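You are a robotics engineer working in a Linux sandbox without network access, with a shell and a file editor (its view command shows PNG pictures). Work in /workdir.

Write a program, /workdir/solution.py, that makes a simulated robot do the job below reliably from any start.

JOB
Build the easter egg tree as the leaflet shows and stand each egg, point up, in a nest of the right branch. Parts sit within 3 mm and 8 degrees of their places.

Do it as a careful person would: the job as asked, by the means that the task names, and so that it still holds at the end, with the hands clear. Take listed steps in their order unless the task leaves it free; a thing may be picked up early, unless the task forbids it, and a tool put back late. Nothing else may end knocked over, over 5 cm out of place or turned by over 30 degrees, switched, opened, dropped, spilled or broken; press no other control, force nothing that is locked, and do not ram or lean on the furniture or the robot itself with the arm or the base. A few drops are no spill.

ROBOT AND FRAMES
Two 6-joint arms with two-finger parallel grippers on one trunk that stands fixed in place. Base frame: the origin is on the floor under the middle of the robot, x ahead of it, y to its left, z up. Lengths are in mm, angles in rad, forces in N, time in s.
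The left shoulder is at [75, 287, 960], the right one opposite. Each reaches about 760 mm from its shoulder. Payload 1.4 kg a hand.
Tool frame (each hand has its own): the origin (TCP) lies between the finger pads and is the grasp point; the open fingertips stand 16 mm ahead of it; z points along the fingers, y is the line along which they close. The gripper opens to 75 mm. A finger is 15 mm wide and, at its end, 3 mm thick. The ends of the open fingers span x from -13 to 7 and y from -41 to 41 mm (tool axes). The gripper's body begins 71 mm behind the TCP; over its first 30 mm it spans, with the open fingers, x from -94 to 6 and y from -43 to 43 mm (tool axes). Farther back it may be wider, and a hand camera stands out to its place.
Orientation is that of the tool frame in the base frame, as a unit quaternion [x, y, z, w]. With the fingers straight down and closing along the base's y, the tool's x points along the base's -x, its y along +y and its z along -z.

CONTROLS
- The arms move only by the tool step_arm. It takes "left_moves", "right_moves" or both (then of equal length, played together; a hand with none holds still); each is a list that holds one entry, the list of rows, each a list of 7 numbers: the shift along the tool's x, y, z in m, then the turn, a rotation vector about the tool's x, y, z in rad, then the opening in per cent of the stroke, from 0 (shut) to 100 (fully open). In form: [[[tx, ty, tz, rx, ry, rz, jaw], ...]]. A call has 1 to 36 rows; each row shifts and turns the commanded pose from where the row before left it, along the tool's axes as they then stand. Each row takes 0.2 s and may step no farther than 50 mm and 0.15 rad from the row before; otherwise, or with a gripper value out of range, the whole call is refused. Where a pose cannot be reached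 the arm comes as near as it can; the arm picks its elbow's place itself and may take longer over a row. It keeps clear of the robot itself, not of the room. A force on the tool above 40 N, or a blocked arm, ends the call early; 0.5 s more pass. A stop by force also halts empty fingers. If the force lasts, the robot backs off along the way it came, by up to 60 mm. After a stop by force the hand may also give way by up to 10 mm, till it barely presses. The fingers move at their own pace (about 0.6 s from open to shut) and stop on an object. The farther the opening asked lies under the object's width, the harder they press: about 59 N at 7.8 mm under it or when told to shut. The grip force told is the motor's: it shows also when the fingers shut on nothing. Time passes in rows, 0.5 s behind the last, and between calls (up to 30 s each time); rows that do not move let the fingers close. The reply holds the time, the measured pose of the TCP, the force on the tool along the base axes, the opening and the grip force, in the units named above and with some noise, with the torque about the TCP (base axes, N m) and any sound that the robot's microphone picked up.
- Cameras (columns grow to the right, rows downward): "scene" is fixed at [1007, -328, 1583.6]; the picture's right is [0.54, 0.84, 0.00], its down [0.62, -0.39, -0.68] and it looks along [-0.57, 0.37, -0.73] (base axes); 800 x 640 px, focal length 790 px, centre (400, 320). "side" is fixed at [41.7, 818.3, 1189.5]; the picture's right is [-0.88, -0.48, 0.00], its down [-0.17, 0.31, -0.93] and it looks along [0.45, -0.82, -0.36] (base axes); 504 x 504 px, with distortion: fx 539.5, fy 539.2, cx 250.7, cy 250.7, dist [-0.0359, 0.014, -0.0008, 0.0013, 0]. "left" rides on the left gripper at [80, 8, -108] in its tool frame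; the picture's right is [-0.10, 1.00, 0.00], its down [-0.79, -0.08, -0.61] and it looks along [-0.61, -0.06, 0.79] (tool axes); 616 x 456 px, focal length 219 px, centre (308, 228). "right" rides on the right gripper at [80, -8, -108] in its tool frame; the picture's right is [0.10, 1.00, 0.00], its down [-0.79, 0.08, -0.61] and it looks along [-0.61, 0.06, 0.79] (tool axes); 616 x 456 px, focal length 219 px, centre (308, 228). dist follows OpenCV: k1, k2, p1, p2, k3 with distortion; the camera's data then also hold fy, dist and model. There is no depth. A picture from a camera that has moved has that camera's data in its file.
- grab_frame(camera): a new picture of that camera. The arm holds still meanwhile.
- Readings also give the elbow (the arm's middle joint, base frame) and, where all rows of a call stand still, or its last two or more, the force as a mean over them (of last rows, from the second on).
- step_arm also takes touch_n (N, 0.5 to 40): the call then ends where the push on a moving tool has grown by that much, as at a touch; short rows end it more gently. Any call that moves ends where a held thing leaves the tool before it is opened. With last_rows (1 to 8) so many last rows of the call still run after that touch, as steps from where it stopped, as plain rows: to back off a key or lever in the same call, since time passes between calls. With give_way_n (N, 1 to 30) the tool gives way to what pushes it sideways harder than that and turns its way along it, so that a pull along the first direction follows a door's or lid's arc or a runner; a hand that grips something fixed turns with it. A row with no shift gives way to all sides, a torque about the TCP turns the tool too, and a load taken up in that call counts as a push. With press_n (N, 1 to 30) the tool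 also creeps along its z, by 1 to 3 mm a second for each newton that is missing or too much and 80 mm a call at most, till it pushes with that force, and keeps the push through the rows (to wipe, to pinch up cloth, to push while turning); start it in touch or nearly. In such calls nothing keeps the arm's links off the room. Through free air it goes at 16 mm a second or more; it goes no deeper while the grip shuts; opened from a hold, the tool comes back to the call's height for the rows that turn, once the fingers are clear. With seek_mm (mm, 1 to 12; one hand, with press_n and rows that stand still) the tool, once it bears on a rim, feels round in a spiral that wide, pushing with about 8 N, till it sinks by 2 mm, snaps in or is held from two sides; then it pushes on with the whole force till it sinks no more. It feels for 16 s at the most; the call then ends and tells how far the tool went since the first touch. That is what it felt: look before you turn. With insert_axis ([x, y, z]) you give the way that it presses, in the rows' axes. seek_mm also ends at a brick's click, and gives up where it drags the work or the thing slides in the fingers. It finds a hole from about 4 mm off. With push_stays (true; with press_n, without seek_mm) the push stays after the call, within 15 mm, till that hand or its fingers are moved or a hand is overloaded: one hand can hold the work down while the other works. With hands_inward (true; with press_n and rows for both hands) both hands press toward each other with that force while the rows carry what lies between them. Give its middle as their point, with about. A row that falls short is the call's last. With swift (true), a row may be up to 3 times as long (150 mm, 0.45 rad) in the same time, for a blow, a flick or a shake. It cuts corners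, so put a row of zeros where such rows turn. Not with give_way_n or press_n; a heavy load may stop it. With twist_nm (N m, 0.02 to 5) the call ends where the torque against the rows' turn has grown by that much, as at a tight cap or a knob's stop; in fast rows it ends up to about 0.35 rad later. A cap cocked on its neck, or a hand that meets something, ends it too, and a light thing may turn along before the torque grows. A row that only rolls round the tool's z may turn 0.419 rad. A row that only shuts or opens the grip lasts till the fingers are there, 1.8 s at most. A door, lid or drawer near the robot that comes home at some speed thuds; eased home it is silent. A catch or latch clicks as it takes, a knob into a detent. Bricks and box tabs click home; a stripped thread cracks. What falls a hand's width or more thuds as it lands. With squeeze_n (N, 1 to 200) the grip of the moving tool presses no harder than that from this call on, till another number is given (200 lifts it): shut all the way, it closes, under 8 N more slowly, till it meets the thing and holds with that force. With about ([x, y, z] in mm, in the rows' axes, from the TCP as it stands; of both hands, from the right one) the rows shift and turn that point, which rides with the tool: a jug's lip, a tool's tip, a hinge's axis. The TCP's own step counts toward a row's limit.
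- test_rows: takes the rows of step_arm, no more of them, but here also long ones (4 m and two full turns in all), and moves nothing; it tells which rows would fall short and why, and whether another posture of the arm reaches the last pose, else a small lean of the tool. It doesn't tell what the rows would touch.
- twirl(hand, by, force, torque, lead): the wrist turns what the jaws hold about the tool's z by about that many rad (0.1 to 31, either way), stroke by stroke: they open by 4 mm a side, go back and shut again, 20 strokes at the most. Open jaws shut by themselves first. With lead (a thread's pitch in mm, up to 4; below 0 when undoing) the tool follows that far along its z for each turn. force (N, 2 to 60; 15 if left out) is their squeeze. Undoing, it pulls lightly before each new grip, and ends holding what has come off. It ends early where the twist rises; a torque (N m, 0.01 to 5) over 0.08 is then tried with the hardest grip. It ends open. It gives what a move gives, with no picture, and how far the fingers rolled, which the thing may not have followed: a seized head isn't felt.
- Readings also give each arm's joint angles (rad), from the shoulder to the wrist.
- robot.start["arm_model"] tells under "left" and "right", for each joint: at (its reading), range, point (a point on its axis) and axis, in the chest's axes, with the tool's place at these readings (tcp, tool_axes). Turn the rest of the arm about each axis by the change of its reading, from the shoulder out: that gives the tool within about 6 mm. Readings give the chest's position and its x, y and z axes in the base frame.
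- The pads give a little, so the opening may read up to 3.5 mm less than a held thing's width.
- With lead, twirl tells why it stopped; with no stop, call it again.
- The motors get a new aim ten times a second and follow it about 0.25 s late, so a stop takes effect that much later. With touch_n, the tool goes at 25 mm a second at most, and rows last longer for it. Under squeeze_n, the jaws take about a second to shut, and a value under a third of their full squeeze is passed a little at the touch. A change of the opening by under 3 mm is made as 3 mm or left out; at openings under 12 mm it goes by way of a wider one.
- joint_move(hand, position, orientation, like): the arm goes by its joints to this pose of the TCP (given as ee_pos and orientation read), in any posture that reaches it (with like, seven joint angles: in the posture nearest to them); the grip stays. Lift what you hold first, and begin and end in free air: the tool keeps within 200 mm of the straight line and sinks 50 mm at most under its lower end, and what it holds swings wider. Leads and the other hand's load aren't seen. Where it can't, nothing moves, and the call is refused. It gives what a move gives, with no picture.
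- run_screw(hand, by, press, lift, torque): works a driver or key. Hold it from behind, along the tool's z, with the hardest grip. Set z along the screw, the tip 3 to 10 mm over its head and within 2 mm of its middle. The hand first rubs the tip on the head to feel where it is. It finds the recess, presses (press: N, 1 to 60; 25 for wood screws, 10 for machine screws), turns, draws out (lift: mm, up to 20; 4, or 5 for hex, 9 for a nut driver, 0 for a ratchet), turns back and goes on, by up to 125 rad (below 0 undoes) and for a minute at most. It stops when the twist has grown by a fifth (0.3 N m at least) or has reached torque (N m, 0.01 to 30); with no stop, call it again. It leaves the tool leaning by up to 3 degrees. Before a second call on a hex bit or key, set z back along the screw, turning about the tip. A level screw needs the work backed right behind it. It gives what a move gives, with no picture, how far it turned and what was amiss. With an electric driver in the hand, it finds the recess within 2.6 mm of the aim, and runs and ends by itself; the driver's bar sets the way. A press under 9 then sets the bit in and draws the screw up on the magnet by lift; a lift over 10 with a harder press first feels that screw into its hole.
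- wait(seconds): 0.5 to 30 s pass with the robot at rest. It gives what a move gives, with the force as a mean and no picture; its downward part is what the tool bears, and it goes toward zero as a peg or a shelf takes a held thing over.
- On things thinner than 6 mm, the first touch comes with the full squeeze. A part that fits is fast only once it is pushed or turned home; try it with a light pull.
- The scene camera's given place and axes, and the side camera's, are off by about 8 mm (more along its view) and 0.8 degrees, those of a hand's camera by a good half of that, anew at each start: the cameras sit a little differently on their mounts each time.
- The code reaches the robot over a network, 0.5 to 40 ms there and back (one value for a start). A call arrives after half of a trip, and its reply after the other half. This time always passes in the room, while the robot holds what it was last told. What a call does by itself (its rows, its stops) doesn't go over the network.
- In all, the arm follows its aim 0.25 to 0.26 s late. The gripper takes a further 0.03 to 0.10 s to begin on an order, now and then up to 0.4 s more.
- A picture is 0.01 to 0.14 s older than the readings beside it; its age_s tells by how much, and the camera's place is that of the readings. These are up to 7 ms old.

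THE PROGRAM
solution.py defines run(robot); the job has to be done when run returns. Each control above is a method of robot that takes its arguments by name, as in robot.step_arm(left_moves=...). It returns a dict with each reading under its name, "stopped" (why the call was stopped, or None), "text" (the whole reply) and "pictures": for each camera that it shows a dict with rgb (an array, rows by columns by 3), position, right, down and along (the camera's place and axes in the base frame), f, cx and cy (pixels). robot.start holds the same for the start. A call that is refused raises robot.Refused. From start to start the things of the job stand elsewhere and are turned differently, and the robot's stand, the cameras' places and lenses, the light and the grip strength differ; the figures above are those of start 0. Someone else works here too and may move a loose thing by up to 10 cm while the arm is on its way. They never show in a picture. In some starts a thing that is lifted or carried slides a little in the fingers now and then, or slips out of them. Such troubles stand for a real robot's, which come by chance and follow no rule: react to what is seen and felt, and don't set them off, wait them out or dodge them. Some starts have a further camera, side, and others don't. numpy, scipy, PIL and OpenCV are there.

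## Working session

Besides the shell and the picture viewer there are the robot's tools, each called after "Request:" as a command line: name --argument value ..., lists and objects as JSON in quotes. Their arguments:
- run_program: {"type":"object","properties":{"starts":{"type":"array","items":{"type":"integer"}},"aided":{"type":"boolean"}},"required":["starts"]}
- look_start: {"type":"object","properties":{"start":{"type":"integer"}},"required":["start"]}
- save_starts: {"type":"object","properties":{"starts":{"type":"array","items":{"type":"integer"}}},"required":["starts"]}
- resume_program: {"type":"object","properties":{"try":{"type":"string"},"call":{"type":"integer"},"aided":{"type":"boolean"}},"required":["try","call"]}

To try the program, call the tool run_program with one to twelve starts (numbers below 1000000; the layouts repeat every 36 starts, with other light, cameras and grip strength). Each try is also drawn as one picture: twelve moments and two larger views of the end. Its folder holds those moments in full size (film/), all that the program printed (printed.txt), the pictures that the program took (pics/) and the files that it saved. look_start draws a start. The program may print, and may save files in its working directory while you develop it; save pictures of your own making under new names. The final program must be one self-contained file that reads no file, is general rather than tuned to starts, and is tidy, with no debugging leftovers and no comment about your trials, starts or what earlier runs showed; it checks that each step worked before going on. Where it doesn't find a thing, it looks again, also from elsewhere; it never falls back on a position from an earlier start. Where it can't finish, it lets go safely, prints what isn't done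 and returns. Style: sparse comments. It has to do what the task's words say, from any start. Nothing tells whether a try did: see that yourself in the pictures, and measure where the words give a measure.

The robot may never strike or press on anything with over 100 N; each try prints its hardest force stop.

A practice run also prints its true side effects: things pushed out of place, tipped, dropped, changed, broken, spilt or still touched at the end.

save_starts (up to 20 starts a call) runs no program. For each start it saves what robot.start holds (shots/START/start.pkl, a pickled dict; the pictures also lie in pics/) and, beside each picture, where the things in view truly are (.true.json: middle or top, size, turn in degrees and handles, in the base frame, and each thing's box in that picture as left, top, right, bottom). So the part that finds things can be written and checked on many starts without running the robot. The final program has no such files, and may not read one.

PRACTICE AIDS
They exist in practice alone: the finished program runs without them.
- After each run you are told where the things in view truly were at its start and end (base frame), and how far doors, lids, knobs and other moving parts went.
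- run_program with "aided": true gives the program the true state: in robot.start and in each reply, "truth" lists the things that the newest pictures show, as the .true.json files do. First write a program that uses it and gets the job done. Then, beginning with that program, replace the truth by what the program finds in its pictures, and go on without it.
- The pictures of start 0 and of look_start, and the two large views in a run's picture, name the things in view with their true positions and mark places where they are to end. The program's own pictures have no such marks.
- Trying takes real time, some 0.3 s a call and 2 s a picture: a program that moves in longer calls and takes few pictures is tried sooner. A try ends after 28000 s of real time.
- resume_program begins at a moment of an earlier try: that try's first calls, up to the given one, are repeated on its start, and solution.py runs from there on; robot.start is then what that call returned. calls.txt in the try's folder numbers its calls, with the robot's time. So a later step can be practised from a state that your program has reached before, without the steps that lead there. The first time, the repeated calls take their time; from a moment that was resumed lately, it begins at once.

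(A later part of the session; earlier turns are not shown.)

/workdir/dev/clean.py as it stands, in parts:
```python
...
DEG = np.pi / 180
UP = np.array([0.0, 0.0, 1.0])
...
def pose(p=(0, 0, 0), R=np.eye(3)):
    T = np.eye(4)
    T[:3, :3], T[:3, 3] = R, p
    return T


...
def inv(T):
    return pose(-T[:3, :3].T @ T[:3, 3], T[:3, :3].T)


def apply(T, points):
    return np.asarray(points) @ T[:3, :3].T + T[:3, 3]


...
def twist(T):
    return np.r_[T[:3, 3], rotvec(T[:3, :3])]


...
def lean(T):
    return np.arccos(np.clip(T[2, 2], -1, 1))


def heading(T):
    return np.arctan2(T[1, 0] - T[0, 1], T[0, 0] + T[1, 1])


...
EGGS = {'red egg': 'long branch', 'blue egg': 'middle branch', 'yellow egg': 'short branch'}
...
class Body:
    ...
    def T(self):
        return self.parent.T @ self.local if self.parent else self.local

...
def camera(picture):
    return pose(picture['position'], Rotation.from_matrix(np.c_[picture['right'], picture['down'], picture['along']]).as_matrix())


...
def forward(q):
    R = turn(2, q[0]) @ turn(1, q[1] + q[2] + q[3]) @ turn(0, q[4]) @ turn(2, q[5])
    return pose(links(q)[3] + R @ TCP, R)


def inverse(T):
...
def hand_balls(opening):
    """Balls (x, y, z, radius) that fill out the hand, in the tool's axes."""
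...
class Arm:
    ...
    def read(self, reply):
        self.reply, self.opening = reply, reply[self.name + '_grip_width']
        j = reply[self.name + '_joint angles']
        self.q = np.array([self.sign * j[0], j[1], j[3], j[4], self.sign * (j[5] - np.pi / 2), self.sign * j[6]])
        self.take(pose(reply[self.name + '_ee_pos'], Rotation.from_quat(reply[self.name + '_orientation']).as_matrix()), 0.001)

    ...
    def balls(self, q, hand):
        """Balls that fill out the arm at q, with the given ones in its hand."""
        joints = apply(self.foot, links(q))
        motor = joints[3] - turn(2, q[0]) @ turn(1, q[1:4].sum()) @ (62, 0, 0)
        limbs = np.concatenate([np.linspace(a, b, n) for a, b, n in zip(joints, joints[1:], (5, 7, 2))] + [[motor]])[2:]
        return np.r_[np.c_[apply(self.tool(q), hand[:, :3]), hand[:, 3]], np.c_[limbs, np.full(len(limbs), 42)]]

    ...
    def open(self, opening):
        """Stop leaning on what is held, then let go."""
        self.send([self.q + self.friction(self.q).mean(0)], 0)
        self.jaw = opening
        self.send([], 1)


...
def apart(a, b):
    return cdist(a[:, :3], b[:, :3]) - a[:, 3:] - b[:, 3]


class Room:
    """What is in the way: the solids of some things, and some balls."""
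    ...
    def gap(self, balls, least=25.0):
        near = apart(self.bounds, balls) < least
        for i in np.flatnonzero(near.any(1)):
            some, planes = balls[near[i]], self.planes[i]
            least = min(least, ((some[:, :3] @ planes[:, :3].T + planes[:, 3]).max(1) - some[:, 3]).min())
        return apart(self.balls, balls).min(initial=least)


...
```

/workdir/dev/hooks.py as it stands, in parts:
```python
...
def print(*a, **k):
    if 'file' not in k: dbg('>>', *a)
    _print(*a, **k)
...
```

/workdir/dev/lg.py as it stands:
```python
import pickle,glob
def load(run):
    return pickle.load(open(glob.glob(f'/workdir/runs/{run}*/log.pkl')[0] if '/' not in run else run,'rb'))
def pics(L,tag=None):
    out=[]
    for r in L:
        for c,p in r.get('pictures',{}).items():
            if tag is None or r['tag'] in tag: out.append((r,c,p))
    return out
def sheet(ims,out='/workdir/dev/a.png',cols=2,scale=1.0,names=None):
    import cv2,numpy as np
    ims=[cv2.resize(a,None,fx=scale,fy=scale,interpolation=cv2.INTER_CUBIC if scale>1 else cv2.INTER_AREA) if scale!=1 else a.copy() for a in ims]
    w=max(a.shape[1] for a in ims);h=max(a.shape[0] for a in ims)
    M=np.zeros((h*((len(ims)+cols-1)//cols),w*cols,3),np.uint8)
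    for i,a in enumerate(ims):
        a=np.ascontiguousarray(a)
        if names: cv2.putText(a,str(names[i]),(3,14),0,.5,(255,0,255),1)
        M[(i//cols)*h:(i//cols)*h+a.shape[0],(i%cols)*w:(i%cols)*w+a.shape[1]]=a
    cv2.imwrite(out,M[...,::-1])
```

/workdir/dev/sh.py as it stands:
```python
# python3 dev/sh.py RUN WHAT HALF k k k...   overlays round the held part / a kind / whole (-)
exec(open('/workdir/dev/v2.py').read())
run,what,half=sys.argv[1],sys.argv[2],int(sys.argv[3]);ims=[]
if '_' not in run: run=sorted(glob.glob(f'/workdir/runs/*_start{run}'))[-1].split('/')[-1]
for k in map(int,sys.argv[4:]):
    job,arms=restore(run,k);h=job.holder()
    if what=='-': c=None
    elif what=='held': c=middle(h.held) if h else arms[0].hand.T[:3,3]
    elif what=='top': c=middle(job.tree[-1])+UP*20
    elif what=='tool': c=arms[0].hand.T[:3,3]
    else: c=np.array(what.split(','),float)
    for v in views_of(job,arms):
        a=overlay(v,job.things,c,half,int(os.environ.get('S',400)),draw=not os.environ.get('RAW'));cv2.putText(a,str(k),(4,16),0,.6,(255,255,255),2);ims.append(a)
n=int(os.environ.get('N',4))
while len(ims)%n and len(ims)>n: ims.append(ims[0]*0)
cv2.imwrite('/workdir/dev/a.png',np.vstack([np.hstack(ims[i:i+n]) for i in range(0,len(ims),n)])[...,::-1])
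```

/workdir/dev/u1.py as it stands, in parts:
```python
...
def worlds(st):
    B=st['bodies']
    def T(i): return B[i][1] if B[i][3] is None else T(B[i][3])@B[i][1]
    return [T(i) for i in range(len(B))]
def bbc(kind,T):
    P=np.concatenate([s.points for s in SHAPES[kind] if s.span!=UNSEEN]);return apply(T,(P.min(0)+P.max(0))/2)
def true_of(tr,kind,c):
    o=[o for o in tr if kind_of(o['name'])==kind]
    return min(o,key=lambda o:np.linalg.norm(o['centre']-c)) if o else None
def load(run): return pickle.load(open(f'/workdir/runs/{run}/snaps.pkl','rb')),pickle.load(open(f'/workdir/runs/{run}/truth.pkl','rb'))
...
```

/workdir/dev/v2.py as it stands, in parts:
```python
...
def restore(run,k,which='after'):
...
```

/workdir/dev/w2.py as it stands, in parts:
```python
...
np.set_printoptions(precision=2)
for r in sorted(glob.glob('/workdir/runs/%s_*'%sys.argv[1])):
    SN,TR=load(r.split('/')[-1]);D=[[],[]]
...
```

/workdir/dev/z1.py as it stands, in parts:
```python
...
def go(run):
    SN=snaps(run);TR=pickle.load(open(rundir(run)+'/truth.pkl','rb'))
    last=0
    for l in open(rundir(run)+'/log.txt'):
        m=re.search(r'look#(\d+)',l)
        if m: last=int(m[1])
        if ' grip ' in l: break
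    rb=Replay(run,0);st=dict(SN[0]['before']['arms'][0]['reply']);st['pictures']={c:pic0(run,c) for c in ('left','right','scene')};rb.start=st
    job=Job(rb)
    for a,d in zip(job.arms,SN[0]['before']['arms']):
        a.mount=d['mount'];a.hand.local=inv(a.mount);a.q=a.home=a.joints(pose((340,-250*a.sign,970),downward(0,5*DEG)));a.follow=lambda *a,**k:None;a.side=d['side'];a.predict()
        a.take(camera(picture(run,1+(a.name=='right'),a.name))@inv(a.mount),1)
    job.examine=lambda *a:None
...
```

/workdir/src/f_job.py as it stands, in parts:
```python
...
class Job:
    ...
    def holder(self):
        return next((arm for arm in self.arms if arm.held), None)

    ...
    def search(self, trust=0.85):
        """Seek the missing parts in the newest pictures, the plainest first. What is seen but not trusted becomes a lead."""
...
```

```bash
cd /workdir; export OMP_NUM_THREADS=1; cat > dev/w3.py <<'E'
exec(open('/workdir/dev/u1.py').read().split("if __name__")[0])
import glob
np.set_printoptions(precision=2)
for run in sys.argv[1:]:
    SN,TR=load(run);D=[];Q=[];O=[];Rs=[]
    for s in SN:
        if 'before' in s and 'after' in s and s['arms'][0]=='right':
            x,y=s['before']['arms'][1],s['after']['arms'][1];D.append(twist(inv(x['told'])@y['told']));Q.append(x['q']);O.append(x['opening']);Rs.append(x['told'][:3,:3])
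    D,Q,O,Rs=map(np.array,(D,Q,O,Rs));D=D[:,:3]
    for name,X,Y in (('open',np.c_[O],D),('q',Q,D),('R',Rs.reshape(-1,9),D),('Rworld',Rs.reshape(-1,9),np.einsum('nij,nj->ni',Rs,D)),('q2',np.c_[Q,np.sin(Q),np.cos(Q)],D)):
        A=np.c_[X,np.ones(len(X))];c=np.linalg.lstsq(A,Y,rcond=None)[0];r=Y-A@c;print(run[-3:],len(D),name,'sd',Y.std(0),'res',r.std(0),'mad',np.median(abs(r),0))
E
python3 dev/w3.py 014_start135 014_start119 014_start110; cat runs/014_start135/pics/$(ls runs/014_start135/pics | grep right.json | sed -n 5p); grep -n "grab_frame" -A3 src_v4/*.py | head -30
```

```text
135 142 open sd [1.28 0.52 0.68] res [1.18 0.52 0.62] mad [0.53 0.29 0.38]
135 142 q sd [1.28 0.52 0.68] res [0.2  0.27 0.21] mad [0.11 0.11 0.12]
135 142 R sd [1.28 0.52 0.68] res [0.17 0.17 0.17] mad [0.1  0.11 0.11]
135 142 Rworld sd [1.25 0.78 0.41] res [0.16 0.16 0.18] mad [0.1  0.1  0.09]
135 142 q2 sd [1.28 0.52 0.68] res [0.16 0.17 0.16] mad [0.09 0.1  0.1 ]
119 34 open sd [0.33 0.33 0.35] res [0.28 0.33 0.32] mad [0.16 0.16 0.18]
119 34 q sd [0.33 0.33 0.35] res [0.17 0.15 0.22] mad [0.11 0.11 0.14]
119 34 R sd [0.33 0.33 0.35] res [0.15 0.14 0.2 ] mad [0.1  0.1  0.14]
119 34 Rworld sd [0.32 0.52 0.32] res [0.11 0.15 0.22] mad [0.06 0.1  0.18]
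119 34 q2 sd [0.33 0.33 0.35] res [0.09 0.09 0.14] mad [0.04 0.04 0.07]
110 104 open sd [1.41 0.78 0.5 ] res [1.25 0.76 0.46] mad [1.08 0.69 0.34]
110 104 q sd [1.41 0.78 0.5 ] res [0.23 0.34 0.31] mad [0.18 0.19 0.16]
110 104 R sd [1.41 0.78 0.5 ] res [0.16 0.17 0.19] mad [0.1  0.12 0.12]
110 104 Rworld sd [1.24 0.88 0.36] res [0.15 0.17 0.2 ] mad [0.09 0.11 0.12]
110 104 q2 sd [1.41 0.78 0.5 ] res [0.15 0.16 0.19] mad [0.1  0.11 0.12]
{"position": [527.4, -48.0, 873.8], "right": [-0.8027, -0.5823, -0.1293], "down": [-0.2413, 0.119, 0.9631], "along": [-0.5454, 0.8043, -0.236], "f": 219.0, "cx": 308.0, "cy": 228.0, "age_s": 0.046}src_v4/d_arm.py:74:        picture = robot.start['pictures'].get(name) or robot.grab_frame(camera=name)['pictures'][name]
src_v4/d_arm.py-75-        self.mount = inv(self.told) @ camera(picture)
src_v4/d_arm.py-76-        # Joint offsets, joint sag, the foot's pose and the camera mount's pose.
src_v4/d_arm.py-77-        self.bias = np.zeros(24)
--
src_v4/f_job.py:104:        return [View(self.robot.grab_frame(camera=arm.name)['pictures'][arm.name], arm.eye) for arm in arms]
src_v4/f_job.py-105-
src_v4/f_job.py-106-    def sight(self, arms, unsteady):
src_v4/f_job.py-107-        """Take pictures and keep those whose camera can be fitted to the steady things. Returns their arms."""
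--
src_v4/f_job.py:207:        view = View(self.robot.grab_frame(camera='scene')['pictures']['scene'], self.overseer)
src_v4/f_job.py-208-        self.overseer.loosen((10, 10, 10, 1, 1, 1))
src_v4/f_job.py-209-        tone = view.balance(self.things)
src_v4/f_job.py-210-        view.locate(self.things, [self.board, self.apron] + self.parts)
```

```bash
cd /workdir; export OMP_NUM_THREADS=1; cat > dev/w4.py <<'E'
exec(open('/workdir/dev/u1.py').read().split("if __name__")[0])
import glob
np.set_printoptions(precision=2)
for f in sorted(glob.glob('/workdir/shots/*/start.pkl'))[:8]:
    s=pickle.load(open(f,'rb'))
    for name,sign in (('left',-1),('right',1)):
        j=s[name+'_joint angles'];q=np.array([sign*j[0],j[1],j[3],j[4],sign*(j[5]-np.pi/2),sign*j[6]])
        told=pose(s[name+'_ee_pos'],Rotation.from_quat(s[name+'_orientation']).as_matrix());F=pose((60,-300*sign,960))@forward(q)
        c=camera(s['pictures'][name])
        print(f.split('/')[-2],name[0],'told-FK',(told-F)[:3,3],'cam-told-Rm',c[:3,3]-apply(told,(79.85,-sign*7.9,-107.45)),'chest',s['chest position'])
E
python3 dev/w4.py
```

```text
0 l told-FK [ 0.03 -0.07  0.25] cam-told-Rm [ 0.33 -0.23  0.11] chest [-0.1, 0.1, 960.0]
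0 r told-FK [-0.22  0.17  0.12] cam-told-Rm [-0.1   1.18 -0.63] chest [-0.1, 0.1, 960.0]
1 l told-FK [-0.16 -0.24  0.24] cam-told-Rm [ 0.25  0.23 -0.02] chest [0.0, -0.0, 960.1]
1 r told-FK [-0.2   0.17 -0.3 ] cam-told-Rm [-0.71  0.49 -0.59] chest [0.0, -0.0, 960.1]
10 l told-FK [-0.13  0.09  0.23] cam-told-Rm [ 0.17 -0.59  0.17] chest [0.0, 0.1, 960.0]
10 r told-FK [-0.17 -0.15 -0.2 ] cam-told-Rm [-0.12  1.18 -0.98] chest [0.0, 0.1, 960.0]
102 l told-FK [-0.15  0.2   0.08] cam-told-Rm [ 0.17 -0.05 -0.08] chest [0.1, -0.1, 960.0]
102 r told-FK [0.36 0.1  0.01] cam-told-Rm [ 1.04  1.09 -0.86] chest [0.1, -0.1, 960.0]
11 l told-FK [ 0.08 -0.27  0.21] cam-told-Rm [0.01 0.17 0.16] chest [-0.0, 0.1, 959.8]
11 r told-FK [ 0.04 -0.22  0.26] cam-told-Rm [ 0.84  1.15 -0.84] chest [-0.0, 0.1, 959.8]
12 l told-FK [0.23 0.27 0.31] cam-told-Rm [ 0.46 -0.08  0.  ] chest [-0.0, 0.2, 959.9]
12 r told-FK [ 0.43 -0.17 -0.01] cam-told-Rm [-1.09  0.34 -0.57] chest [-0.0, 0.2, 959.9]
13 l told-FK [ 0.13  0.04 -0.03] cam-told-Rm [-0.05 -0.06  0.11] chest [-0.1, -0.0, 960.0]
13 r told-FK [ 0.03 -0.07 -0.26] cam-told-Rm [-1.12 -0.01 -0.38] chest [-0.1, -0.0, 960.0]
14 l told-FK [ 0.06  0.06 -0.01] cam-told-Rm [-0.34 -0.36  0.17] chest [0.1, 0.0, 960.1]
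14 r told-FK [-0.09  0.01  0.3 ] cam-told-Rm [ 1.5   0.92 -0.9 ] chest [0.1, 0.0, 960.1]
```

```bash
cd /workdir; grep -nE "PUT|FORGET|>>|REPLY|plan|INSPECT|OVERLOOK|RELIEVE|SHED|STUDY" runs/014_start109/log.txt | cut -c1-190 | tail -n +17 | head -40; export OMP_NUM_THREADS=1; python3 dev/x7.py '014_*'
```

```text
555:[403 586s] plan 0.1s bird [ 395.  -307.4  752. ] lean 0.0 hd -0.1 cost 1.6 right to trunk piece [491.   13.1 915.5] tilt -40 rough 0
611:[447 651s] PUT bird on trunk piece [-0.1  0.   0.1] lean 1.2 hd -1.4 holds True | tree leans [0.1 0.2 0.2 0.1 0.3 0.3]
612:[447 651s] plan 3.7s red egg [ 492.7 -162.1  751.9] lean 0.0 hd -8.4 cost 6.6 right to board [ 443.5 -153.4  752. ] tilt -20 rough 0
645:[469 688s] PUT red egg on board [-2.6 -2.6 -0.1] lean 1.0 hd -0.4 holds True | tree leans [1.1 0.3 0.5 0.6 0.6 0.5 0.6]
646:[469 688s] plan 0.5s red egg [ 440.4 -156.   751.9] lean 1.0 hd 0.3 cost 2.3 left to long branch [488.7 122.4 817.8] tilt -40 rough 0
672:[491 741s] PUT red egg on long branch [-0.2 -0.9  0.7] lean 0.7 hd -149.6 holds True | tree leans [0.5 0.7 0.2 0.7 0.8 1.7 1.4]
673:[491 741s] plan 0.6s red egg [ 572.8 -161.4  751.9] lean 0.0 hd 5.2 cost 1.1 right to long branch [493.4 -97.2 818.6] tilt 10 rough 0
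724:[547 824s] >> the red egg does not go down into the nest
771:[598 892s] >> the red egg does not go down into the nest
817:[639 956s] >> the red egg does not go down into the nest
862:[680 1017s] >> the red egg does not go down into the nest
863:[680 1017s] SHED
866:[683 1024s] FORGET red egg [ 411.5 -209.9  761.5] lean 34.8 hd 90.5
868:[684 1026s] RELIEVE left
875:[690 1033s] plan 0.5s red egg [ 366.5 -213.   752. ] lean 0.0 hd -8.4 cost 0.7 right to long branch [493.3 -94.7 822.1] tilt 0 rough 0
885:[694 1042s] >> the red egg is turned otherwise than it seemed
891:[698 1057s] STUDY red egg [ 351.6 -208.4  778.9] lean 104.2 hd -6.1
892:[698 1057s] plan 19.9s red egg [ 351.6 -208.4  778.9] lean 104.2 hd -6.1 cost 22.7 right to board [ 370.5 -116.3  778.9] tilt -60 rough 0
915:[715 1111s] PUT red egg on board [-10.8  -2.5  42.3] lean 151.4 hd 151.6 holds False | tree leans [4.  5.6 3.8 6.  4.1 5.1 3.9 5.6]
921:[719 1125s] STUDY red egg [344.8 -78.2 778.7] lean 104.9 hd -46.6
922:[719 1125s] plan 0.5s red egg [344.8 -78.2 778.7] lean 104.9 hd -46.6 cost 2.9 right to long branch [494.5 -93.5 829.1] tilt -75 rough 0
953:[744 1171s] PUT red egg on long branch [-1.3 -0.7 -0.1] lean 1.6 hd 0.1 holds True | tree leans [3.  0.6 1.2 0.1 0.6 0.8 0.9 0.6]
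954:[744 1171s] plan 21.1s blue egg [ 494.5 -237.4  752. ] lean 0.0 hd -9.2 cost 13.9 right to board [ 354.9 -263.2  752. ] tilt 0 rough 0
981:[763 1220s] PUT blue egg on board [-0.2 -1.5 -0.1] lean 1.0 hd -0.9 holds True | tree leans [3.  0.6 1.2 0.1 0.6 0.8 0.9 0.6 0.6]
982:[763 1220s] plan 8.3s blue egg [ 354.4 -264.6  751.9] lean 1.0 hd -0.2 cost 9.2 left to middle branch [577.6  13.7 863.2] tilt -60 rough 0
1014:[797 1282s] PUT blue egg on middle branch [0.6 1.1 0.8] lean 0.1 hd 155.4 holds True | tree leans [2.  1.5 1.5 0.4 0.8 0.6 0.5 1.5 1.5]
1015:[797 1282s] plan 0.6s blue egg [ 574.5 -235.3  751.9] lean 0.0 hd 2.1 cost 1.0 right to middle branch [405.6  13.  863.5] tilt -20 rough 0
1045:[826 1324s] RELIEVE left
1053:[832 1327s] PUT blue egg on middle branch [ 0.8 -0.3 -0.2] lean 1.8 hd -0.0 holds True | tree leans [1.3 1.4 1.9 0.4 0.9 0.9 1.1 1.4 0.3]
1060:[836 1338s] STUDY red egg [489.8 112.1 820.7] lean 34.0 hd 92.2
1061:[836 1338s] plan 2.1s red egg [489.8 112.1 820.7] lean 34.0 hd 92.2 cost 1.8 left to long branch [492.3 122.2 818.1] tilt -40 rough 0
1070:[844 1362s] >> the red egg is turned otherwise than it seemed
1076:[848 1371s] STUDY red egg [483.9 108.3 823.7] lean 49.1 hd 95.3
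1077:[848 1371s] plan 0.4s red egg [483.9 108.3 823.7] lean 49.1 hd 95.3 cost 1.3 left to long branch [487.7 122.2 817.7] tilt -42 rough 0
09
     r b0 e3 r0.0 > b1 e5 r-0.4 > b1 e5 r-0.4 || r b1 e5 r-0.5 > b0 e0 r2.0 > b0 e0 r2.0
     b b0 e1 r1.0 > b0 e1 r0.0 > b0 e1 r0.0 || b 
10
     r b0 e0 r0.0 > b1 e1 r0.6 > b1 e1 r-0.4 || r 
     b b3 e2 r-3.2 > b3 e2 r-1.1 > b3 e2 r-2.1 || b 
     y b3 e1 r-2.2 > b8 e8 r0.1 > b8 e8 r0.1 || y b2 e1 r0.1 > b0 e0 r1.2 > b0 e0 r1.2
12
     r b0 e3 r1.0 > b1 e3 r0.6 > b1 e3 r0.6 || r 
     b b3 e1 r0.8 > b11 e2 r-5.6 > b8 e2 r-2.4 || b b0 e2 r1.1 > b0 e0 r2.1 > b0 e0 r2.1
     y b4 e4 r0.4 > b8 e8 r0.1 > b8 e8 r0.1 || y b0 e2 r0.2 > b0 e0 r-0.9 > b0 e0 r-0.9
16
     r b5 e15 r-0.8 > b6 e15 r-1.1 > b6 e15 r-1.1 || r 
     r b2 e6 r0.2 > b0 e0 r-1.0 > b0 e0 r-1.0 || r b1 e2 r-1.1 > b0 e0 r0.4 > b0 e0 r0.4
     b b0 e3 r1.1 > b0 e2 r0.1 > b0 e2 r-0.9 || b 
     y b3 e0 r-1.2 > b8 e8 r-0.9 > b8 e8 r-0.9 || y b0 e2 r-0.9 > b0 e0 r-1.9 > b0 e0 r-1.9
17
     r b0 e3 r3.0 > b1 e2 r-2.4 > b0 e2 r-1.0 || r 
     b b0 e2 r1.1 > b1 e2 r-0.4 > b1 e2 r-0.4 || b 
     y b0 e1 r-1.0 > b6 e7 r-0.3 > b6 e7 r-0.3 || y b0 e2 r0.0 > b0 e0 r-1.0 > b0 e0 r-1.0
19
     r b0 e2 r1.0 > b1 e2 r-1.4 > b1 e2 r-1.4 || r 
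     b b0 e4 r2.0 > b3 e3 r-2.2 > b2 e3 r-1.8 || b 
     y b0 e1 r1.0 > b8 e8 r2.2 > b8 e8 r2.2 || y b3 e2 r-0.2 > b0 e0 r1.0 > b0 e0 r1.0
22
     r b1 e2 r-1.4 > b1 e2 r-0.4 > b0 e2 r0.0 || r 
     b b5 e2 r-2.7 > b9 e1 r-4.9 > b8 e1 r-4.5 || b 
23
     r b0 e0 r2.0 > b1 e0 r-0.4 > b1 e0 r-0.4 || r 
     b b1 e2 r-1.4 > b2 e2 r0.2 > b2 e2 r0.2 || b b0 e2 r-1.0 > b0 e0 r-1.0 > b0 e0 r-1.0
     y b0 e1 r-1.0 > b8 e8 r-0.9 > b8 e8 r-0.9 || y b1 e0 r0.6 > b0 e0 r1.1 > b0 e0 r1.1
26
     r b0 e2 r2.0 > b0 e2 r2.0 > b0 e2 r2.0 || r 
     b b5 e1 r-3.9 > b6 e2 r-4.1 > b7 e2 r-3.4 || b 
     y b1 e1 r-1.4 > b8 e8 r-0.9 > b8 e8 r-0.9 || y b0 e1 r1.1 > b0 e0 r1.1 > b0 e0 r1.1
35
     r b0 e1 r1.0 > b2 e1 r0.2 > b1 e1 r0.6 || r 
     b b0 e2 r-3.9 > b7 e2 r-4.4 > b7 e2 r-4.4 || b 
     y b11 e1 r-6.0 > b8 e21 r6.1 > b8 e21 r6.1
43
     r b3 e2 r-1.2 > b4 e2 r-1.6 > b4 e2 r-1.6 || r 
     b b0 e0 r2.0 > b0 e1 r0.1 > b0 e1 r0.1 || b 
     y b0 e1 r1.1 > b8 e8 r1.0 > b8 e8 r1.0 || y b3 e2 r-1.5 > b0 e0 r1.0 > b0 e0 r1.0
```

```bash
cd /workdir; sed -n 688,724p runs/014_start109/log.txt | grep -v "search 0.0" | cut -c1-200; export OMP_NUM_THREADS=1; K=$(sed -n 695,715p runs/014_start109/log.txt | grep -o "look#[0-9]*" | cut -c6- | head -4); echo $K; S=330 python3 dev/sh.py 109 held 45 $K
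```

```text
[504 764s] look#145 r 1.2mm 0.2deg m0.73 l 0.1mm 0.0deg m0.62 held [-0.1  0.1  0.2] [-0.   0.2  0.2] re:57/95 0.6s
[505 766s]   hit r err [0.8 0.2 1.7]
[506 769s]   hit r err [-0.1 -0.4  1.2]
[507 770s]   hit r err [1.  0.1 5.9]
[508 772s]   hit r err [1.  0.1 5.5]
[509 774s]   hit r err [ 0.8 -0.3  4.9]
[511 774s] look#146 r 0.9mm 0.1deg m0.71 l 1.5mm 0.2deg m0.62 held [-0.2 -0.   0.1] [-0.1  0.1 -0. ] re:52/90 tp:24/50 1.0s
[512 777s]   hit r err [1.  0.  5.9]
[513 779s]   hit r err [1.2 0.2 5.4]
[514 781s]   hit r err [1.6 0.2 5.3]
[516 781s] look#147 r 1.1mm 0.1deg m0.74 l 0.6mm 0.1deg m0.61 held [-0.1 -0.   0.2] [-0.2  0.2  0.2] re:50/92 fo:157/57 tp:17/59 0.9s
[517 784s]   hit r err [1.3 0.2 5.6]
[518 786s]   hit r err [1.2 0.5 5.7]
[519 788s]   hit r err [ 1.4 -0.5  5.7]
[521 788s] look#148 r 1.0mm 0.1deg m0.74 l 1.1mm 0.1deg m0.57 held [-0.  -0.   0.2] [-0.2  0.1  0.2] re:47/94 fo:159/58 1.1s
[522 791s]   hit r err [ 1.4 -0.8  6.3]
[523 793s]   hit r err [0.9 0.4 5.7]
[524 795s]   hit r err [1.1 0.3 5.5]
[526 795s] look#149 r 1.3mm 0.1deg m0.72 l 0.7mm 0.2deg m0.59 held [-0.1 -0.1  0. ] [-0.  -0.1  0. ] re:47/91 0.7s
[527 798s]   hit r err [-1.1 -1.   5.7]
[528 800s]   hit r err [-0.8 -0.5  5.2]
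[529 802s]   hit r err [-0.5 -0.5  5.1]
[531 802s] look#150 r 0.8mm 0.1deg m0.70 l 1.5mm 0.4deg m0.58 held [-0.   0.  -0.1] [0.1 0.  0.1] re:46/93 0.9s
[532 805s]   hit r err [1.4 0.5 6. ]
[533 807s]   hit r err [0.7 0.1 5.5]
[534 809s]   hit r err [ 0.9 -0.1  5.2]
[536 809s] look#151 r 1.8mm 0.1deg m0.71 l 0.6mm 0.1deg m0.61 held [-0.  -0.  -0.1] [0.  0.1 0.3] re:43/91 fo:162/57 0.9s
[537 812s]   hit r err [ 0.9 -0.2  5.6]
[538 814s]   hit r err [ 0.7 -0.5  5.8]
[539 815s]   hit r err [ 1.  -0.2  5.7]
[541 815s] look#152 r 1.6mm 0.1deg m0.73 l 0.5mm 0.1deg m0.59 held [ 0.  0. -0.] [ 0.1 -0.1  0. ] re:44/86 fo:161/55 0.9s
[542 818s]   hit r err [ 0.8 -0.4  5.6]
[543 820s]   hit r err [ 1.1 -0.5  5.4]
[544 822s]   hit r err [ 1.  -0.4  5.3]
[546 822s] look#153 r 1.2mm 0.1deg m0.71 l 0.6mm 0.1deg m0.61 held [ 0.  -0.  -0.1] [ 0.  -0.   0.1] re:39/90 fo:164/59 0.7s
[547 824s]   line r err [ 0.4  0.3 -2.1] F [-2.3  0.5 -3.4]
[547 824s] >> the red egg does not go down into the nest
147 148 149 150
```

View /workdir/dev/a.png

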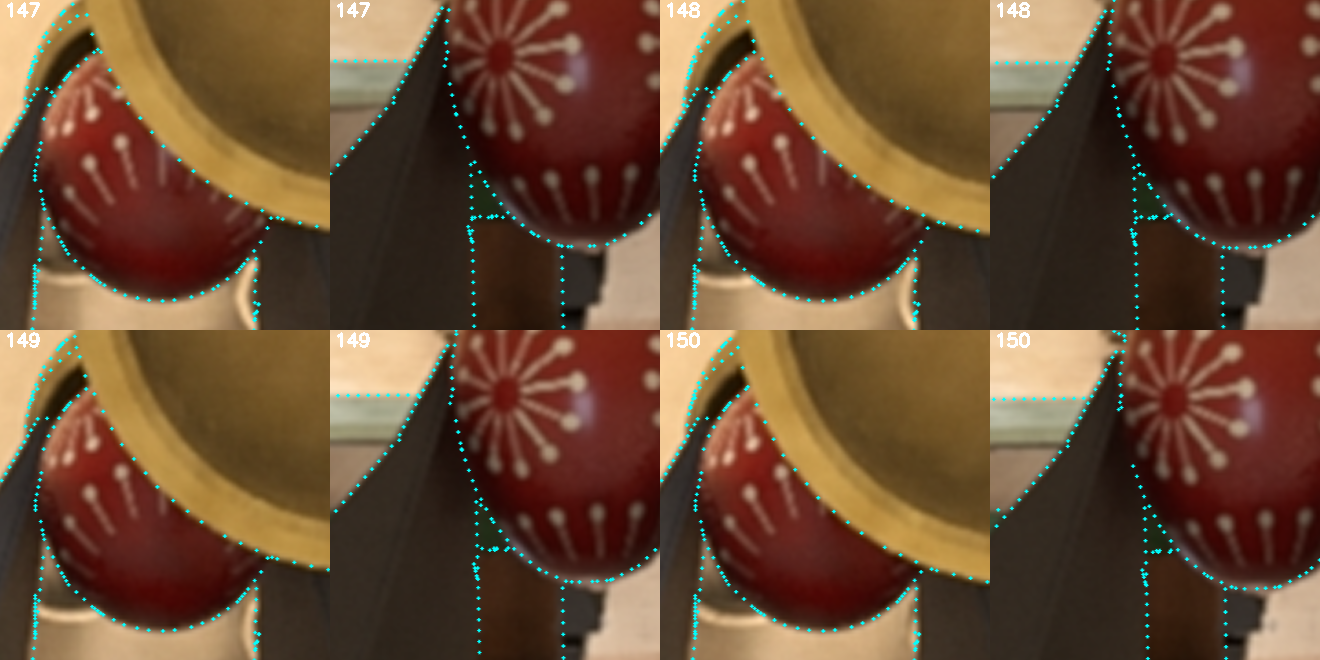

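```bash
cd /workdir; export OMP_NUM_THREADS=1; cat > dev/w5.py <<'E'
# RUN a b kind...: est vs truth (bbox centres) for kinds
exec(open('/workdir/dev/u1.py').read().split("if __name__")[0])
import glob
run=sys.argv[1] if '_' in sys.argv[1] else sorted(glob.glob('/workdir/runs/*_start'+sys.argv[1]))[-1].split('/')[-1]
SN,TR=load(run)
for k in range(*map(int,sys.argv[2].split(':'))):
    st=SN[k]['after'];W=worlds(st);B=st['bodies'];tr=(TR.get(st['pic']) or [])+((TR.get(st['pic']-1) or []) if len(SN[k]['arms'])==2 else [])
    f=[i for i,b in enumerate(B) if b[0]=='foot'][0];tf=true_of(tr,'foot',W[f][:3,3]);off=(np.array(tf['centre'])-apply(W[f],UP*18)) if tf else np.zeros(3)*np.nan
    o=[]
    for i,b in enumerate(B):
        if any(b[0].startswith(x) for x in sys.argv[3:]):
            c=bbc(b[0],W[i]);t=true_of(tr,b[0],c+np.nan_to_num(off))
            if t: o.append('%s%s est%s l%.0f h%.0f true%s l%s y%s'%(b[0][:3],'*' if b[3] is not None and b[3]>=len(B)-2 else '',c+off,lean(W[i])/DEG,heading(W[i])/DEG,np.array(t['centre']).astype(int),int(t['tilt']),int(t['yaw'])))
    print(k,' | '.join(o))
E
python3 dev/w5.py 109 143:150 red long
```

```text
143 red est[488.2 119.6 847.2] l0 h-58 true[490 120 845] l4 y177 | red est[ 572.1 -163.9  782.8] l1 h5 true[ 570 -165  779] l0 y-90 | lon est[489.8   9.5 823.7] l0 h91 true[490  10 820] l0 y-90
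144 red est[488.4 119.6 848.1] l0 h-58 true[490 120 845] l4 y177 | red* est[ 492.6 -104.3  870.5] l1 h16 true[ 491 -104  867] l0 y-80 | lon est[490.5   9.7 823.7] l1 h91 true[490  10 820] l0 y-90
145 red est[488.5 120.1 848.3] l1 h-58 true[490 120 845] l4 y177 | red* est[ 495.7 -101.   859.4] l0 h17 true[ 494 -102  856] l1 y-79 | lon est[490.6  10.3 823.6] l1 h91 true[490  10 820] l0 y-90
146 red est[489.6 119.8 849.6] l1 h-59 true[491 119 846] l4 y177 | red* est[ 494.8 -100.2  852.9] l0 h17 true[ 493 -101  849] l2 y-79 | lon est[490.8  10.3 823.7] l1 h91 true[490  10 820] l0 y-90
147 red est[489.8 119.8 850.5] l1 h-59 true[492 119 847] l4 y177 | red* est[ 494.8 -100.   852.3] l0 h16 true[ 493 -101  848] l2 y-80 | lon est[490.7  10.6 823.8] l1 h91 true[490  10 820] l1 y-90
148 red est[490.7 119.6 851. ] l1 h-59 true[492 119 848] l4 y177 | red* est[ 494.4 -100.2  851.9] l0 h16 true[ 492 -101  848] l2 y-80 | lon est[491.   10.4 823.8] l1 h90 true[491  10 821] l1 y-91
149 red est[491.3 119.5 851.7] l2 h-59 true[493 118 849] l4 y177 | red* est[ 493.9 -100.   851.1] l1 h15 true[ 492 -101  847] l3 y-81 | lon est[491.   10.5 823.8] l2 h90 true[491  10 821] l1 y-91
```

```bash
cd /workdir; export OMP_NUM_THREADS=1; cat > dev/w6.py <<'E'
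exec(open('/workdir/dev/v2.py').read())
run=sorted(glob.glob(f'/workdir/runs/*_start{sys.argv[1]}'))[-1].split('/')[-1]
for k in map(int,sys.argv[2:]):
    job,arms=restore(run,k);a=job.holder();H=a.hand.T;b=hand_balls(round(a.opening));P=apply(H,b[:,:3]);e=apply(inv(a.held.T),P)
    print(k,'tool in egg',(inv(a.held.T)@H)[:3,3],'lowest finger in egg z %.1f'%(e[:,2]-b[:,3]).min())
    for arm in job.arms:
        B=arm.balls(arm.q,hand_balls(round(arm.opening)))
        print('   ',arm.name,[(p.kind,round(Room([p]).gap(B),1)) for p in job.parts if Room([p]).gap(B)<12 and p is not a.held],'arms %.1f'%apart(job.arms[0].balls(job.arms[0].q,hand_balls(42)),job.arms[1].balls(job.arms[1].q,hand_balls(42))).min(),arm.q.round(2))
E
python3 dev/w6.py 109 145 146 149; sed -n 674,688p runs/014_start109/log.txt | cut -c1-160
```

```text
145 tool in egg [-0.01 -1.96 24.9 ] lowest finger in egg z 7.8
    left [('red egg', np.float64(-1.0)), ('short branch', np.float64(10.5)), ('long branch', np.float64(1.0))] arms 112.7 [-0.25  0.61  1.65  0.49  0.63  0.97]
    right [('long branch', np.float64(7.1))] arms 112.7 [ 0.27  0.85  1.18  1.09 -0.2   1.56]
146 tool in egg [ 0.12 -1.99 24.76] lowest finger in egg z 7.6
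    left [('red egg', np.float64(-1.0)), ('short branch', np.float64(11.5)), ('long branch', np.float64(1.0))] arms 111.3 [-0.25  0.61  1.65  0.49  0.63  0.97]
    right [('long branch', np.float64(1.5))] arms 111.3 [ 0.27  0.85  1.2   1.05 -0.2   1.57]
149 tool in egg [ 0.16 -2.1  24.38] lowest finger in egg z 7.1
    left [('red egg', np.float64(-0.9)), ('long branch', np.float64(1.3))] arms 112.0 [-0.25  0.6   1.64  0.49  0.63  0.97]
    right [('long branch', np.float64(1.4))] arms 112.0 [ 0.27  0.83  1.24  1.02 -0.21  1.59]
[492 752s] travel 2.1s right err [-0.8 -0.8 -0.1]
[493 752s] look#141 r 1.0mm 0.3deg m0.70  0.3s
[493 752s] search 0.0s missing [] 
[494 754s]   line r err [-0.3 -0.4 -1.3] F [-0.9 -0.8  2.3]
[495 754s] look#142 r 0.8mm 0.1deg m0.78  0.2s
[495 754s] search 0.0s missing [] 
[496 757s]   grip r (20,) 42.1 16.9
[497 757s] look#143 r 1.6mm 0.1deg m0.72 held [ 0.8 -0.3  0. ] [-0.4  1.4 -0. ]  0.3s
[498 759s]   line r err [2.4 0.3 4.2] F [ 8.1  1.1 -0.9]
[499 762s] travel 0.2s right err [-2.4 -1.6 -5. ]
[501 762s] look#144 r 2.0mm 0.1deg m0.69 l 1.0mm 0.2deg m0.56 held [-0.2 -0.   0.4] [-0.2 -0.1  0. ] re:70/84 fo:158/59 tp:17/47 0.6s
[501 762s]   tilt red egg share 0.87 q 1.25 [-0.  0.  0.] lean 0.0 hd 0.0 0.2s
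[501 762s] search 0.0s missing [] 
[502 764s]   line r err [ 1.3 -0.7 -0.5] F [1.4 0.6 2.1]
[504 764s] look#145 r 1.2mm 0.2deg m0.73 l 0.1mm 0.0deg m0.62 held [-0.1  0.1  0.2] [-0.   0.2  0.2] re:57/95 0.6s
```

```bash
cd /workdir; export OMP_NUM_THREADS=1; cat > dev/w7.py <<'E'
exec(open('/workdir/dev/v2.py').read())
run=sorted(glob.glob(f'/workdir/runs/*_start{sys.argv[1]}'))[-1].split('/')[-1]
for k in map(int,sys.argv[2:]):
  for w in ('before','after'):
    job,arms=restore(run,k,w);a=arms[0];H=a.hand.T;egg=min((p for p in job.parts if p.kind in EGGS),key=lambda p:np.linalg.norm((p.T-H)[:3,3]))
    print(k,w,'tool in egg',(inv(egg.T)@H)[:3,3],'egg',egg.T[:3,3],'hand',H[:3,3],'local',twist(a.mount@a.hand.local)[:3],'tilt',np.arcsin(H[2,0])/DEG)
E
python3 dev/w7.py 109 141 142 143 144 145
```

```text
141 before tool in egg [-0.98 -0.72 63.58] egg [ 572.82 -161.41  751.94] hand [ 571.88 -162.25  815.51] local [-4.17 -1.53  5.16] tilt 9.900547726999662
141 after tool in egg [-0.06 -2.4  63.93] egg [ 573.05 -160.18  751.94] hand [ 573.18 -162.61  815.87] local [-4.17 -1.53  5.16] tilt 9.82390129356292
142 before tool in egg [-0.38 -1.58 30.21] egg [ 573.05 -160.18  751.94] hand [ 572.81 -161.81  782.14] local [-4.17 -1.53  5.16] tilt 9.883993894411699
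142 after tool in egg [ 0.15 -2.2  30.02] egg [ 572.94 -160.26  751.94] hand [ 573.28 -162.46  781.95] local [-4.17 -1.53  5.16] tilt 9.887660025431016
143 before tool in egg [ 0.   -0.78 25.54] egg [ 571.22 -160.41  751.94] hand [ 571.28 -161.2   777.48] local [-4.17 -1.53  5.16] tilt 9.980838452864703
143 after tool in egg [-0.31 -1.76 25.47] egg [ 572.08 -160.67  751.98] hand [ 572.5  -162.22  777.46] local [-4.17 -1.53  5.16] tilt 10.050170613323463
144 before tool in egg [-0.31 -1.76 25.47] egg [ 491.11 -100.24  839.29] hand [ 491.63 -101.75  864.77] local [-4.17 -1.53  5.16] tilt 10.073869874189942
144 after tool in egg [-0.06 -1.81 25.06] egg [ 492.56 -101.36  839.68] hand [ 493.27 -102.8   864.76] local [-4.17 -1.53  5.16] tilt 10.097116824231886
145 before tool in egg [-0.06 -1.81 25.06] egg [494.72 -97.64 828.57] hand [495.07 -99.42 853.63] local [-4.17 -1.53  5.16] tilt 10.634356453128422
145 after tool in egg [-0.01 -1.96 24.9 ] egg [495.91 -97.88 828.64] hand [496.39 -99.78 853.54] local [-4.17 -1.53  5.16] tilt 10.66861579757365
```

```bash
cd /workdir; export OMP_NUM_THREADS=1; cat > dev/w8.py <<'E'
exec(open('/workdir/dev/u1.py').read().split("if __name__")[0])
import glob,re,collections
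np.set_printoptions(precision=2)
D=collections.defaultdict(list);S=collections.defaultdict(list)
for r in sorted(glob.glob('/workdir/runs/%s_*'%sys.argv[1])):
    SN,TR=load(r.split('/')[-1]);last={}
    for l in open(r+'/log.txt'):
        m=re.search(r'\] +(hit|line|dip|grip|open) ([lr]) ',l) or re.search(r'\] (travel|watch) \S+ ([lr])',l)
        if m:
            if m[1]=='grip': pl=last.get(m[2])
            last[m[2]]=m[1]
        m=re.search(r'look#(\d+)',l)
        if m:
            s=SN[int(m[1])]
            if 'left' in s['arms']:
                x,y=s['before']['arms'][0],s['after']['arms'][0];D[last.get('l')].append(np.linalg.norm((y['told']-x['told'])[:3,3]));
            for n in s['arms']:
                i=['left','right'].index(n)
                if last.get(n[0])=='grip':
                    j=int(m[1])-1
                    if n in SN[j]['arms'] and pl in('line','travel'): S[pl].append((s['after']['arms'][i]['told']-SN[j]['after']['arms'][i]['told'])[:3,3])
                    if n in SN[j]['arms'] and pl=='hit': S[pl].append((s['after']['arms'][i]['told']-SN[j]['after']['arms'][i]['told'])[:3,3])
                last[n[0]]='look'
for k,v in D.items(): print(k,len(v),np.percentile(v,[50,90,97,100]))
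for k,v in S.items(): print('grip after',k,len(v),np.percentile(np.linalg.norm(v,axis=1),[50,80,90,97,100]),'z',np.percentile(np.array(v)[:,2],[0,5,25,50,75,95,100]))
E
python3 dev/w8.py 014
```

```text
watch 99 [0.39 0.79 1.14 1.66]
look 679 [0.27 0.95 1.64 5.33]
travel 209 [0.53 1.28 2.17 3.96]
line 453 [0.43 0.67 0.81 1.08]
grip 94 [0.42 0.62 0.67 0.75]
hit 417 [0.42 0.65 0.75 1.12]
dip 30 [0.33 0.57 0.78 0.78]
grip after hit 27 [1.55 2.41 3.69 5.48 6.4 ] z [-6.12 -4.24 -0.83  0.16  0.52  1.61  2.11]
```

```bash
cd /workdir; export OMP_NUM_THREADS=1; cat > dev/w8.py <<'E'
exec(open('/workdir/dev/u1.py').read().split("if __name__")[0])
import glob,re,collections
np.set_printoptions(precision=2)
S=collections.defaultdict(list)
for r in sorted(glob.glob('/workdir/runs/%s_*'%sys.argv[1])):
    SN,TR=load(r.split('/')[-1]);H=[]
    for l in open(r+'/log.txt'):
        m=re.search(r'\] +(hit|line|dip|grip|open) ([lr]) ',l) or re.search(r'\] (travel|watch) \S+ ([lr])',l)
        if m: H.append((m[1],m[2]))
        m=re.search(r'look#(\d+)',l)
        if m:
            k=int(m[1]);H.append(('look',k))
            if len(H)>4 and H[-2][0]=='grip' and H[-3][0]=='look':
                i='lr'.index(H[-2][1]);a,b=SN[k]['before']['arms'][i],SN[H[-3][1]]['before']['arms'][i];d=(a['told']-b['told'])[:3,3];S[H[-4][0]].append(d)
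                if np.linalg.norm(d)>2.5: print(r[-3:],k,H[-4],d,'dq',((a['q']-b['q'])*1000).round(),'cmd-q',((inverse(inv(b['foot'])@b['command'])-b['q'])*1000).round(),'open %.1f'%a['opening'])
for k,v in S.items(): print('grip after',k,len(v),np.percentile(np.linalg.norm(v,axis=1),[50,80,90,97,100]),'z',np.percentile(np.array(v)[:,2],[0,5,25,50,75,95,100]))
E
python3 dev/w8.py 014
```

```text
109 143 ('line', 'r') [-1.   0.4 -4.6] dq [ 0.  8.  4. -7. -2. -1.] cmd-q [  3.  38. -14.   1. -16.   3.] open 42.1
109 238 ('line', 'l') [-0.9  0.3 -2.4] dq [ 3.  6.  1. -1.  7.  8.] cmd-q [  9.  31.   3. -10.  17.  18.] open 40.8
110 31 ('hit', 'l') [ 1.8 -1.6  2.6] dq [  2.  -0. -10.   2.   2.  -1.] cmd-q [ -0.   3. -15.   9.  -3.  -2.] open 26.8
110 75 ('line', 'l') [-3.3 -2.1  3. ] dq [ 0.  0.  1. 18. 12.  2.] cmd-q [ -3.  18.   8. -13.  17.   5.] open 24.5
110 176 ('line', 'l') [ 1.1 -1.6  1.7] dq [  0.   1.  -1. -12.  -0.   0.] cmd-q [  5.  41. -44.  -2.  10. -16.] open 40.7
117 165 ('line', 'l') [-0.7  1.5 -4.1] dq [-0.  8.  0.  0. -3. -2.] cmd-q [ -9.  31.  10. -19. -21.   7.] open 40.0
122 132 ('line', 'r') [-1.4 -0.2 -2.3] dq [-0. -0. 10. -8.  1. -2.] cmd-q [ -5.  29.   2.  -8.  13. -12.] open 40.1
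122 138 ('line', 'l') [ 2.7 -5.8  2. ] dq [ -0.   6. -11. -28.  -6.  -2.] cmd-q [ -5.  19.   6. -37. -31.  -3.] open 39.1
123 149 ('line', 'l') [-0.6 -0.7 -2.5] dq [ -2.   1.   8. -12.  -1.  -3.] cmd-q [-2. 33. -2. -7. -3. -9.] open 41.1
126 131 ('line', 'l') [ 0.6 -1.9  1.9] dq [-1.  1. -5. -6. -3. -2.] cmd-q [ -7.  39. -32. -22. -23.  -4.] open 40.7
143 126 ('line', 'r') [-1.6 -0.4 -1.9] dq [-1. 10. -0.  1. -0. -4.] cmd-q [ -3.  21.   3.  -7.   2. -13.] open 15.4
143 148 ('line', 'l') [-0.6  0.6 -3.7] dq [-0.  7. -1. -1.  1. -1.] cmd-q [  2.  24.   9. -11.  16.  15.] open 40.3
grip after hit 84 [0.24 0.42 0.6  1.19 3.54] z [-2.   0.   0.1  0.1  0.2  0.3  2.6]
grip after line 67 [0.93 2.   2.68 4.73 6.7 ] z [-4.6  -2.47 -1.1  -0.4  -0.2   1.34  3.  ]
```

```bash
cd /workdir; export OMP_NUM_THREADS=1; sed -n 1040,1085p runs/014_start109/log.txt | grep -v "search 0.0" | cut -c1-180; python3 dev/w5.py 109 236:252 red | cut -c1-200
```

```text
[820 1318s]   hit r err [-1.5  0.1  0.5]
[821 1320s]   hit r err [-0.6 -0.4  0.1]
[823 1320s] look#229 r 0.7mm 0.1deg m0.65 l 0.3mm 0.1deg m0.69 held [-0.3  0.2  0.3] [ 0.3 -0.1 -0.2] re:39/54 be:86/84 0.9s
[825 1322s]   open r (50.0,) 49.9
[826 1324s]   line r err [-0.4 -0.7  3.3] F [-0.8  0.  -3.4]
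[826 1324s] RELIEVE left
[828 1326s]   open l (51.2,) 51.3
[829 1327s]   line l err [-0.2 -0.6 -4.7] F [-8.6  1.4 -1.4]
[830 1327s] look#230 l 0.2mm 0.1deg m0.71 re:19/58 0.4s
[832 1327s] look#231 r 0.6mm 0.2deg m0.64 l 0.2mm 0.0deg m0.73 re:36/50 0.9s
[832 1327s]   tilt blue egg share 0.90 q 1.44 [ 0.8 -0.3 -0.2] lean 1.8 hd -0.1 0.3s
[832 1327s]   tilt red egg share 0.74 q 1.00 [-4.  -8.3  3.8] lean 24.2 hd -1.8 0.6s
[832 1327s] PUT blue egg on middle branch [ 0.8 -0.3 -0.2] lean 1.8 hd -0.0 holds True | tree leans [1.3 1.4 1.9 0.4 0.9 0.9 1.1 1.4 0.3]
[833 1332s] watch 0.5s left True eye-target [ 41.1 156.5  63.4]
[834 1338s] watch 0.8s right True eye-target [-161.  -127.5   70.4]
[836 1338s] look#232 l 1.5mm 0.2deg m0.72 r 2.0mm 0.3deg m0.78  0.6s
[836 1338s]   tilt red egg share 0.83 q 1.20 [-10.1   2.3   2.8] lean 34.7 hd 3.0 0.4s
[836 1338s]   tilt blue egg share 0.69 q 0.88 [ 0.5  0.1 -0.5] lean 0.2 hd 0.0 0.3s
[836 1338s] STUDY red egg [489.8 112.1 820.7] lean 34.0 hd 92.2
[836 1338s] plan 2.1s red egg [489.8 112.1 820.7] lean 34.0 hd 92.2 cost 1.8 left to long branch [492.3 122.2 818.1] tilt -40 rough 0
[838 1353s] travel 1.7s left err [-0.7 -2.   1.6]
[839 1359s] watch 1.0s right True eye-target [-109.5 -159.2  180.2]
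[841 1359s] look#233 l 1.3mm 0.2deg m0.51 r 1.3mm 0.2deg m0.67 fo:105/57 bi:311/57 ha:38/50 0.7s
[842 1362s]   line l err [-2.1 -1.3 -2.9] F [ 1.7 -0.3  2.4]
[844 1362s] look#234 l 0.6mm 0.2deg m0.57 r 0.3mm 0.0deg m0.50 re:85/47 fo:160/56 0.7s
[844 1362s]   tilt red egg share 0.64 q 0.78 [-15.    4.    6.3] lean 50.4 hd 2.6 0.7s
[844 1362s] >> the red egg is turned otherwise than it seemed
[845 1370s] watch 0.9s left True eye-target [-217.1   44.   143.2]
[846 1371s] watch 0.3s right True eye-target [-107.4 -160.8  181.6]
[848 1371s] look#235 l 0.9mm 0.4deg m0.61 r 2.0mm 0.1deg m0.73 bi:236/59 0.6s
[848 1371s]   tilt red egg share 0.89 q 1.32 [-13.8   4.3   6. ] lean 49.0 hd 3.4 0.4s
[848 1371s] STUDY red egg [483.9 108.3 823.7] lean 49.1 hd 95.3
[848 1371s] plan 0.4s red egg [483.9 108.3 823.7] lean 49.1 hd 95.3 cost 1.3 left to long branch [487.7 122.2 817.7] tilt -42 rough 0
[850 1381s] travel 1.1s left err [ 2.2 -3.9 -0.9]
[851 1381s] look#236 l 0.3mm 0.3deg m0.77  0.4s
[852 1383s]   line l err [-1.5 -1.4  0.2] F [ 0.6 -0.7  2.2]
[853 1383s] look#237 l 0.8mm 0.1deg m0.80  0.3s
[854 1386s]   grip l (20,) 40.8 16.6
[855 1386s]   tipping short branch [-0.8  1.5 -0.1]
236 red est[489.4 126.7 844.2] l50 h96 true[489 126 842] l55 y173 | red est[ 497.1 -100.4  848.6] l1 h92 true[ 495 -102  845] l0 y162
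237 red est[489.  125.8 844.7] l50 h95 true[489 126 842] l55 y173 | red est[ 496.6 -101.3  847.9] l1 h92 true[ 495 -102  845] l0 y162
238 red est[486.3 126.4 844.1] l50 h95 true[487 128 839] l52 y172 | red est[496.3 -99.1 851.9] l2 h92 true[494 -99 850] l2 y162
239 red* est[486.4 124.  868.5] l0 h-48 true[487 128 839] l52 y172 | red est[496.3 -99.1 851.9] l2 h92 true[494 -99 850] l2 y162Traceback (most recent call last):
  File "/workdir/dev/w5.py", line 7, in <module>
    st=SN[k]['after'];W=worlds(st);B=st['bodies'];tr=(TR.get(st['pic']) or [])+((TR.get(st['pic']-1) or []) if len(SN[k]['arms'])==2 else [])
       ~~^^^
IndexError: list index out of range
```

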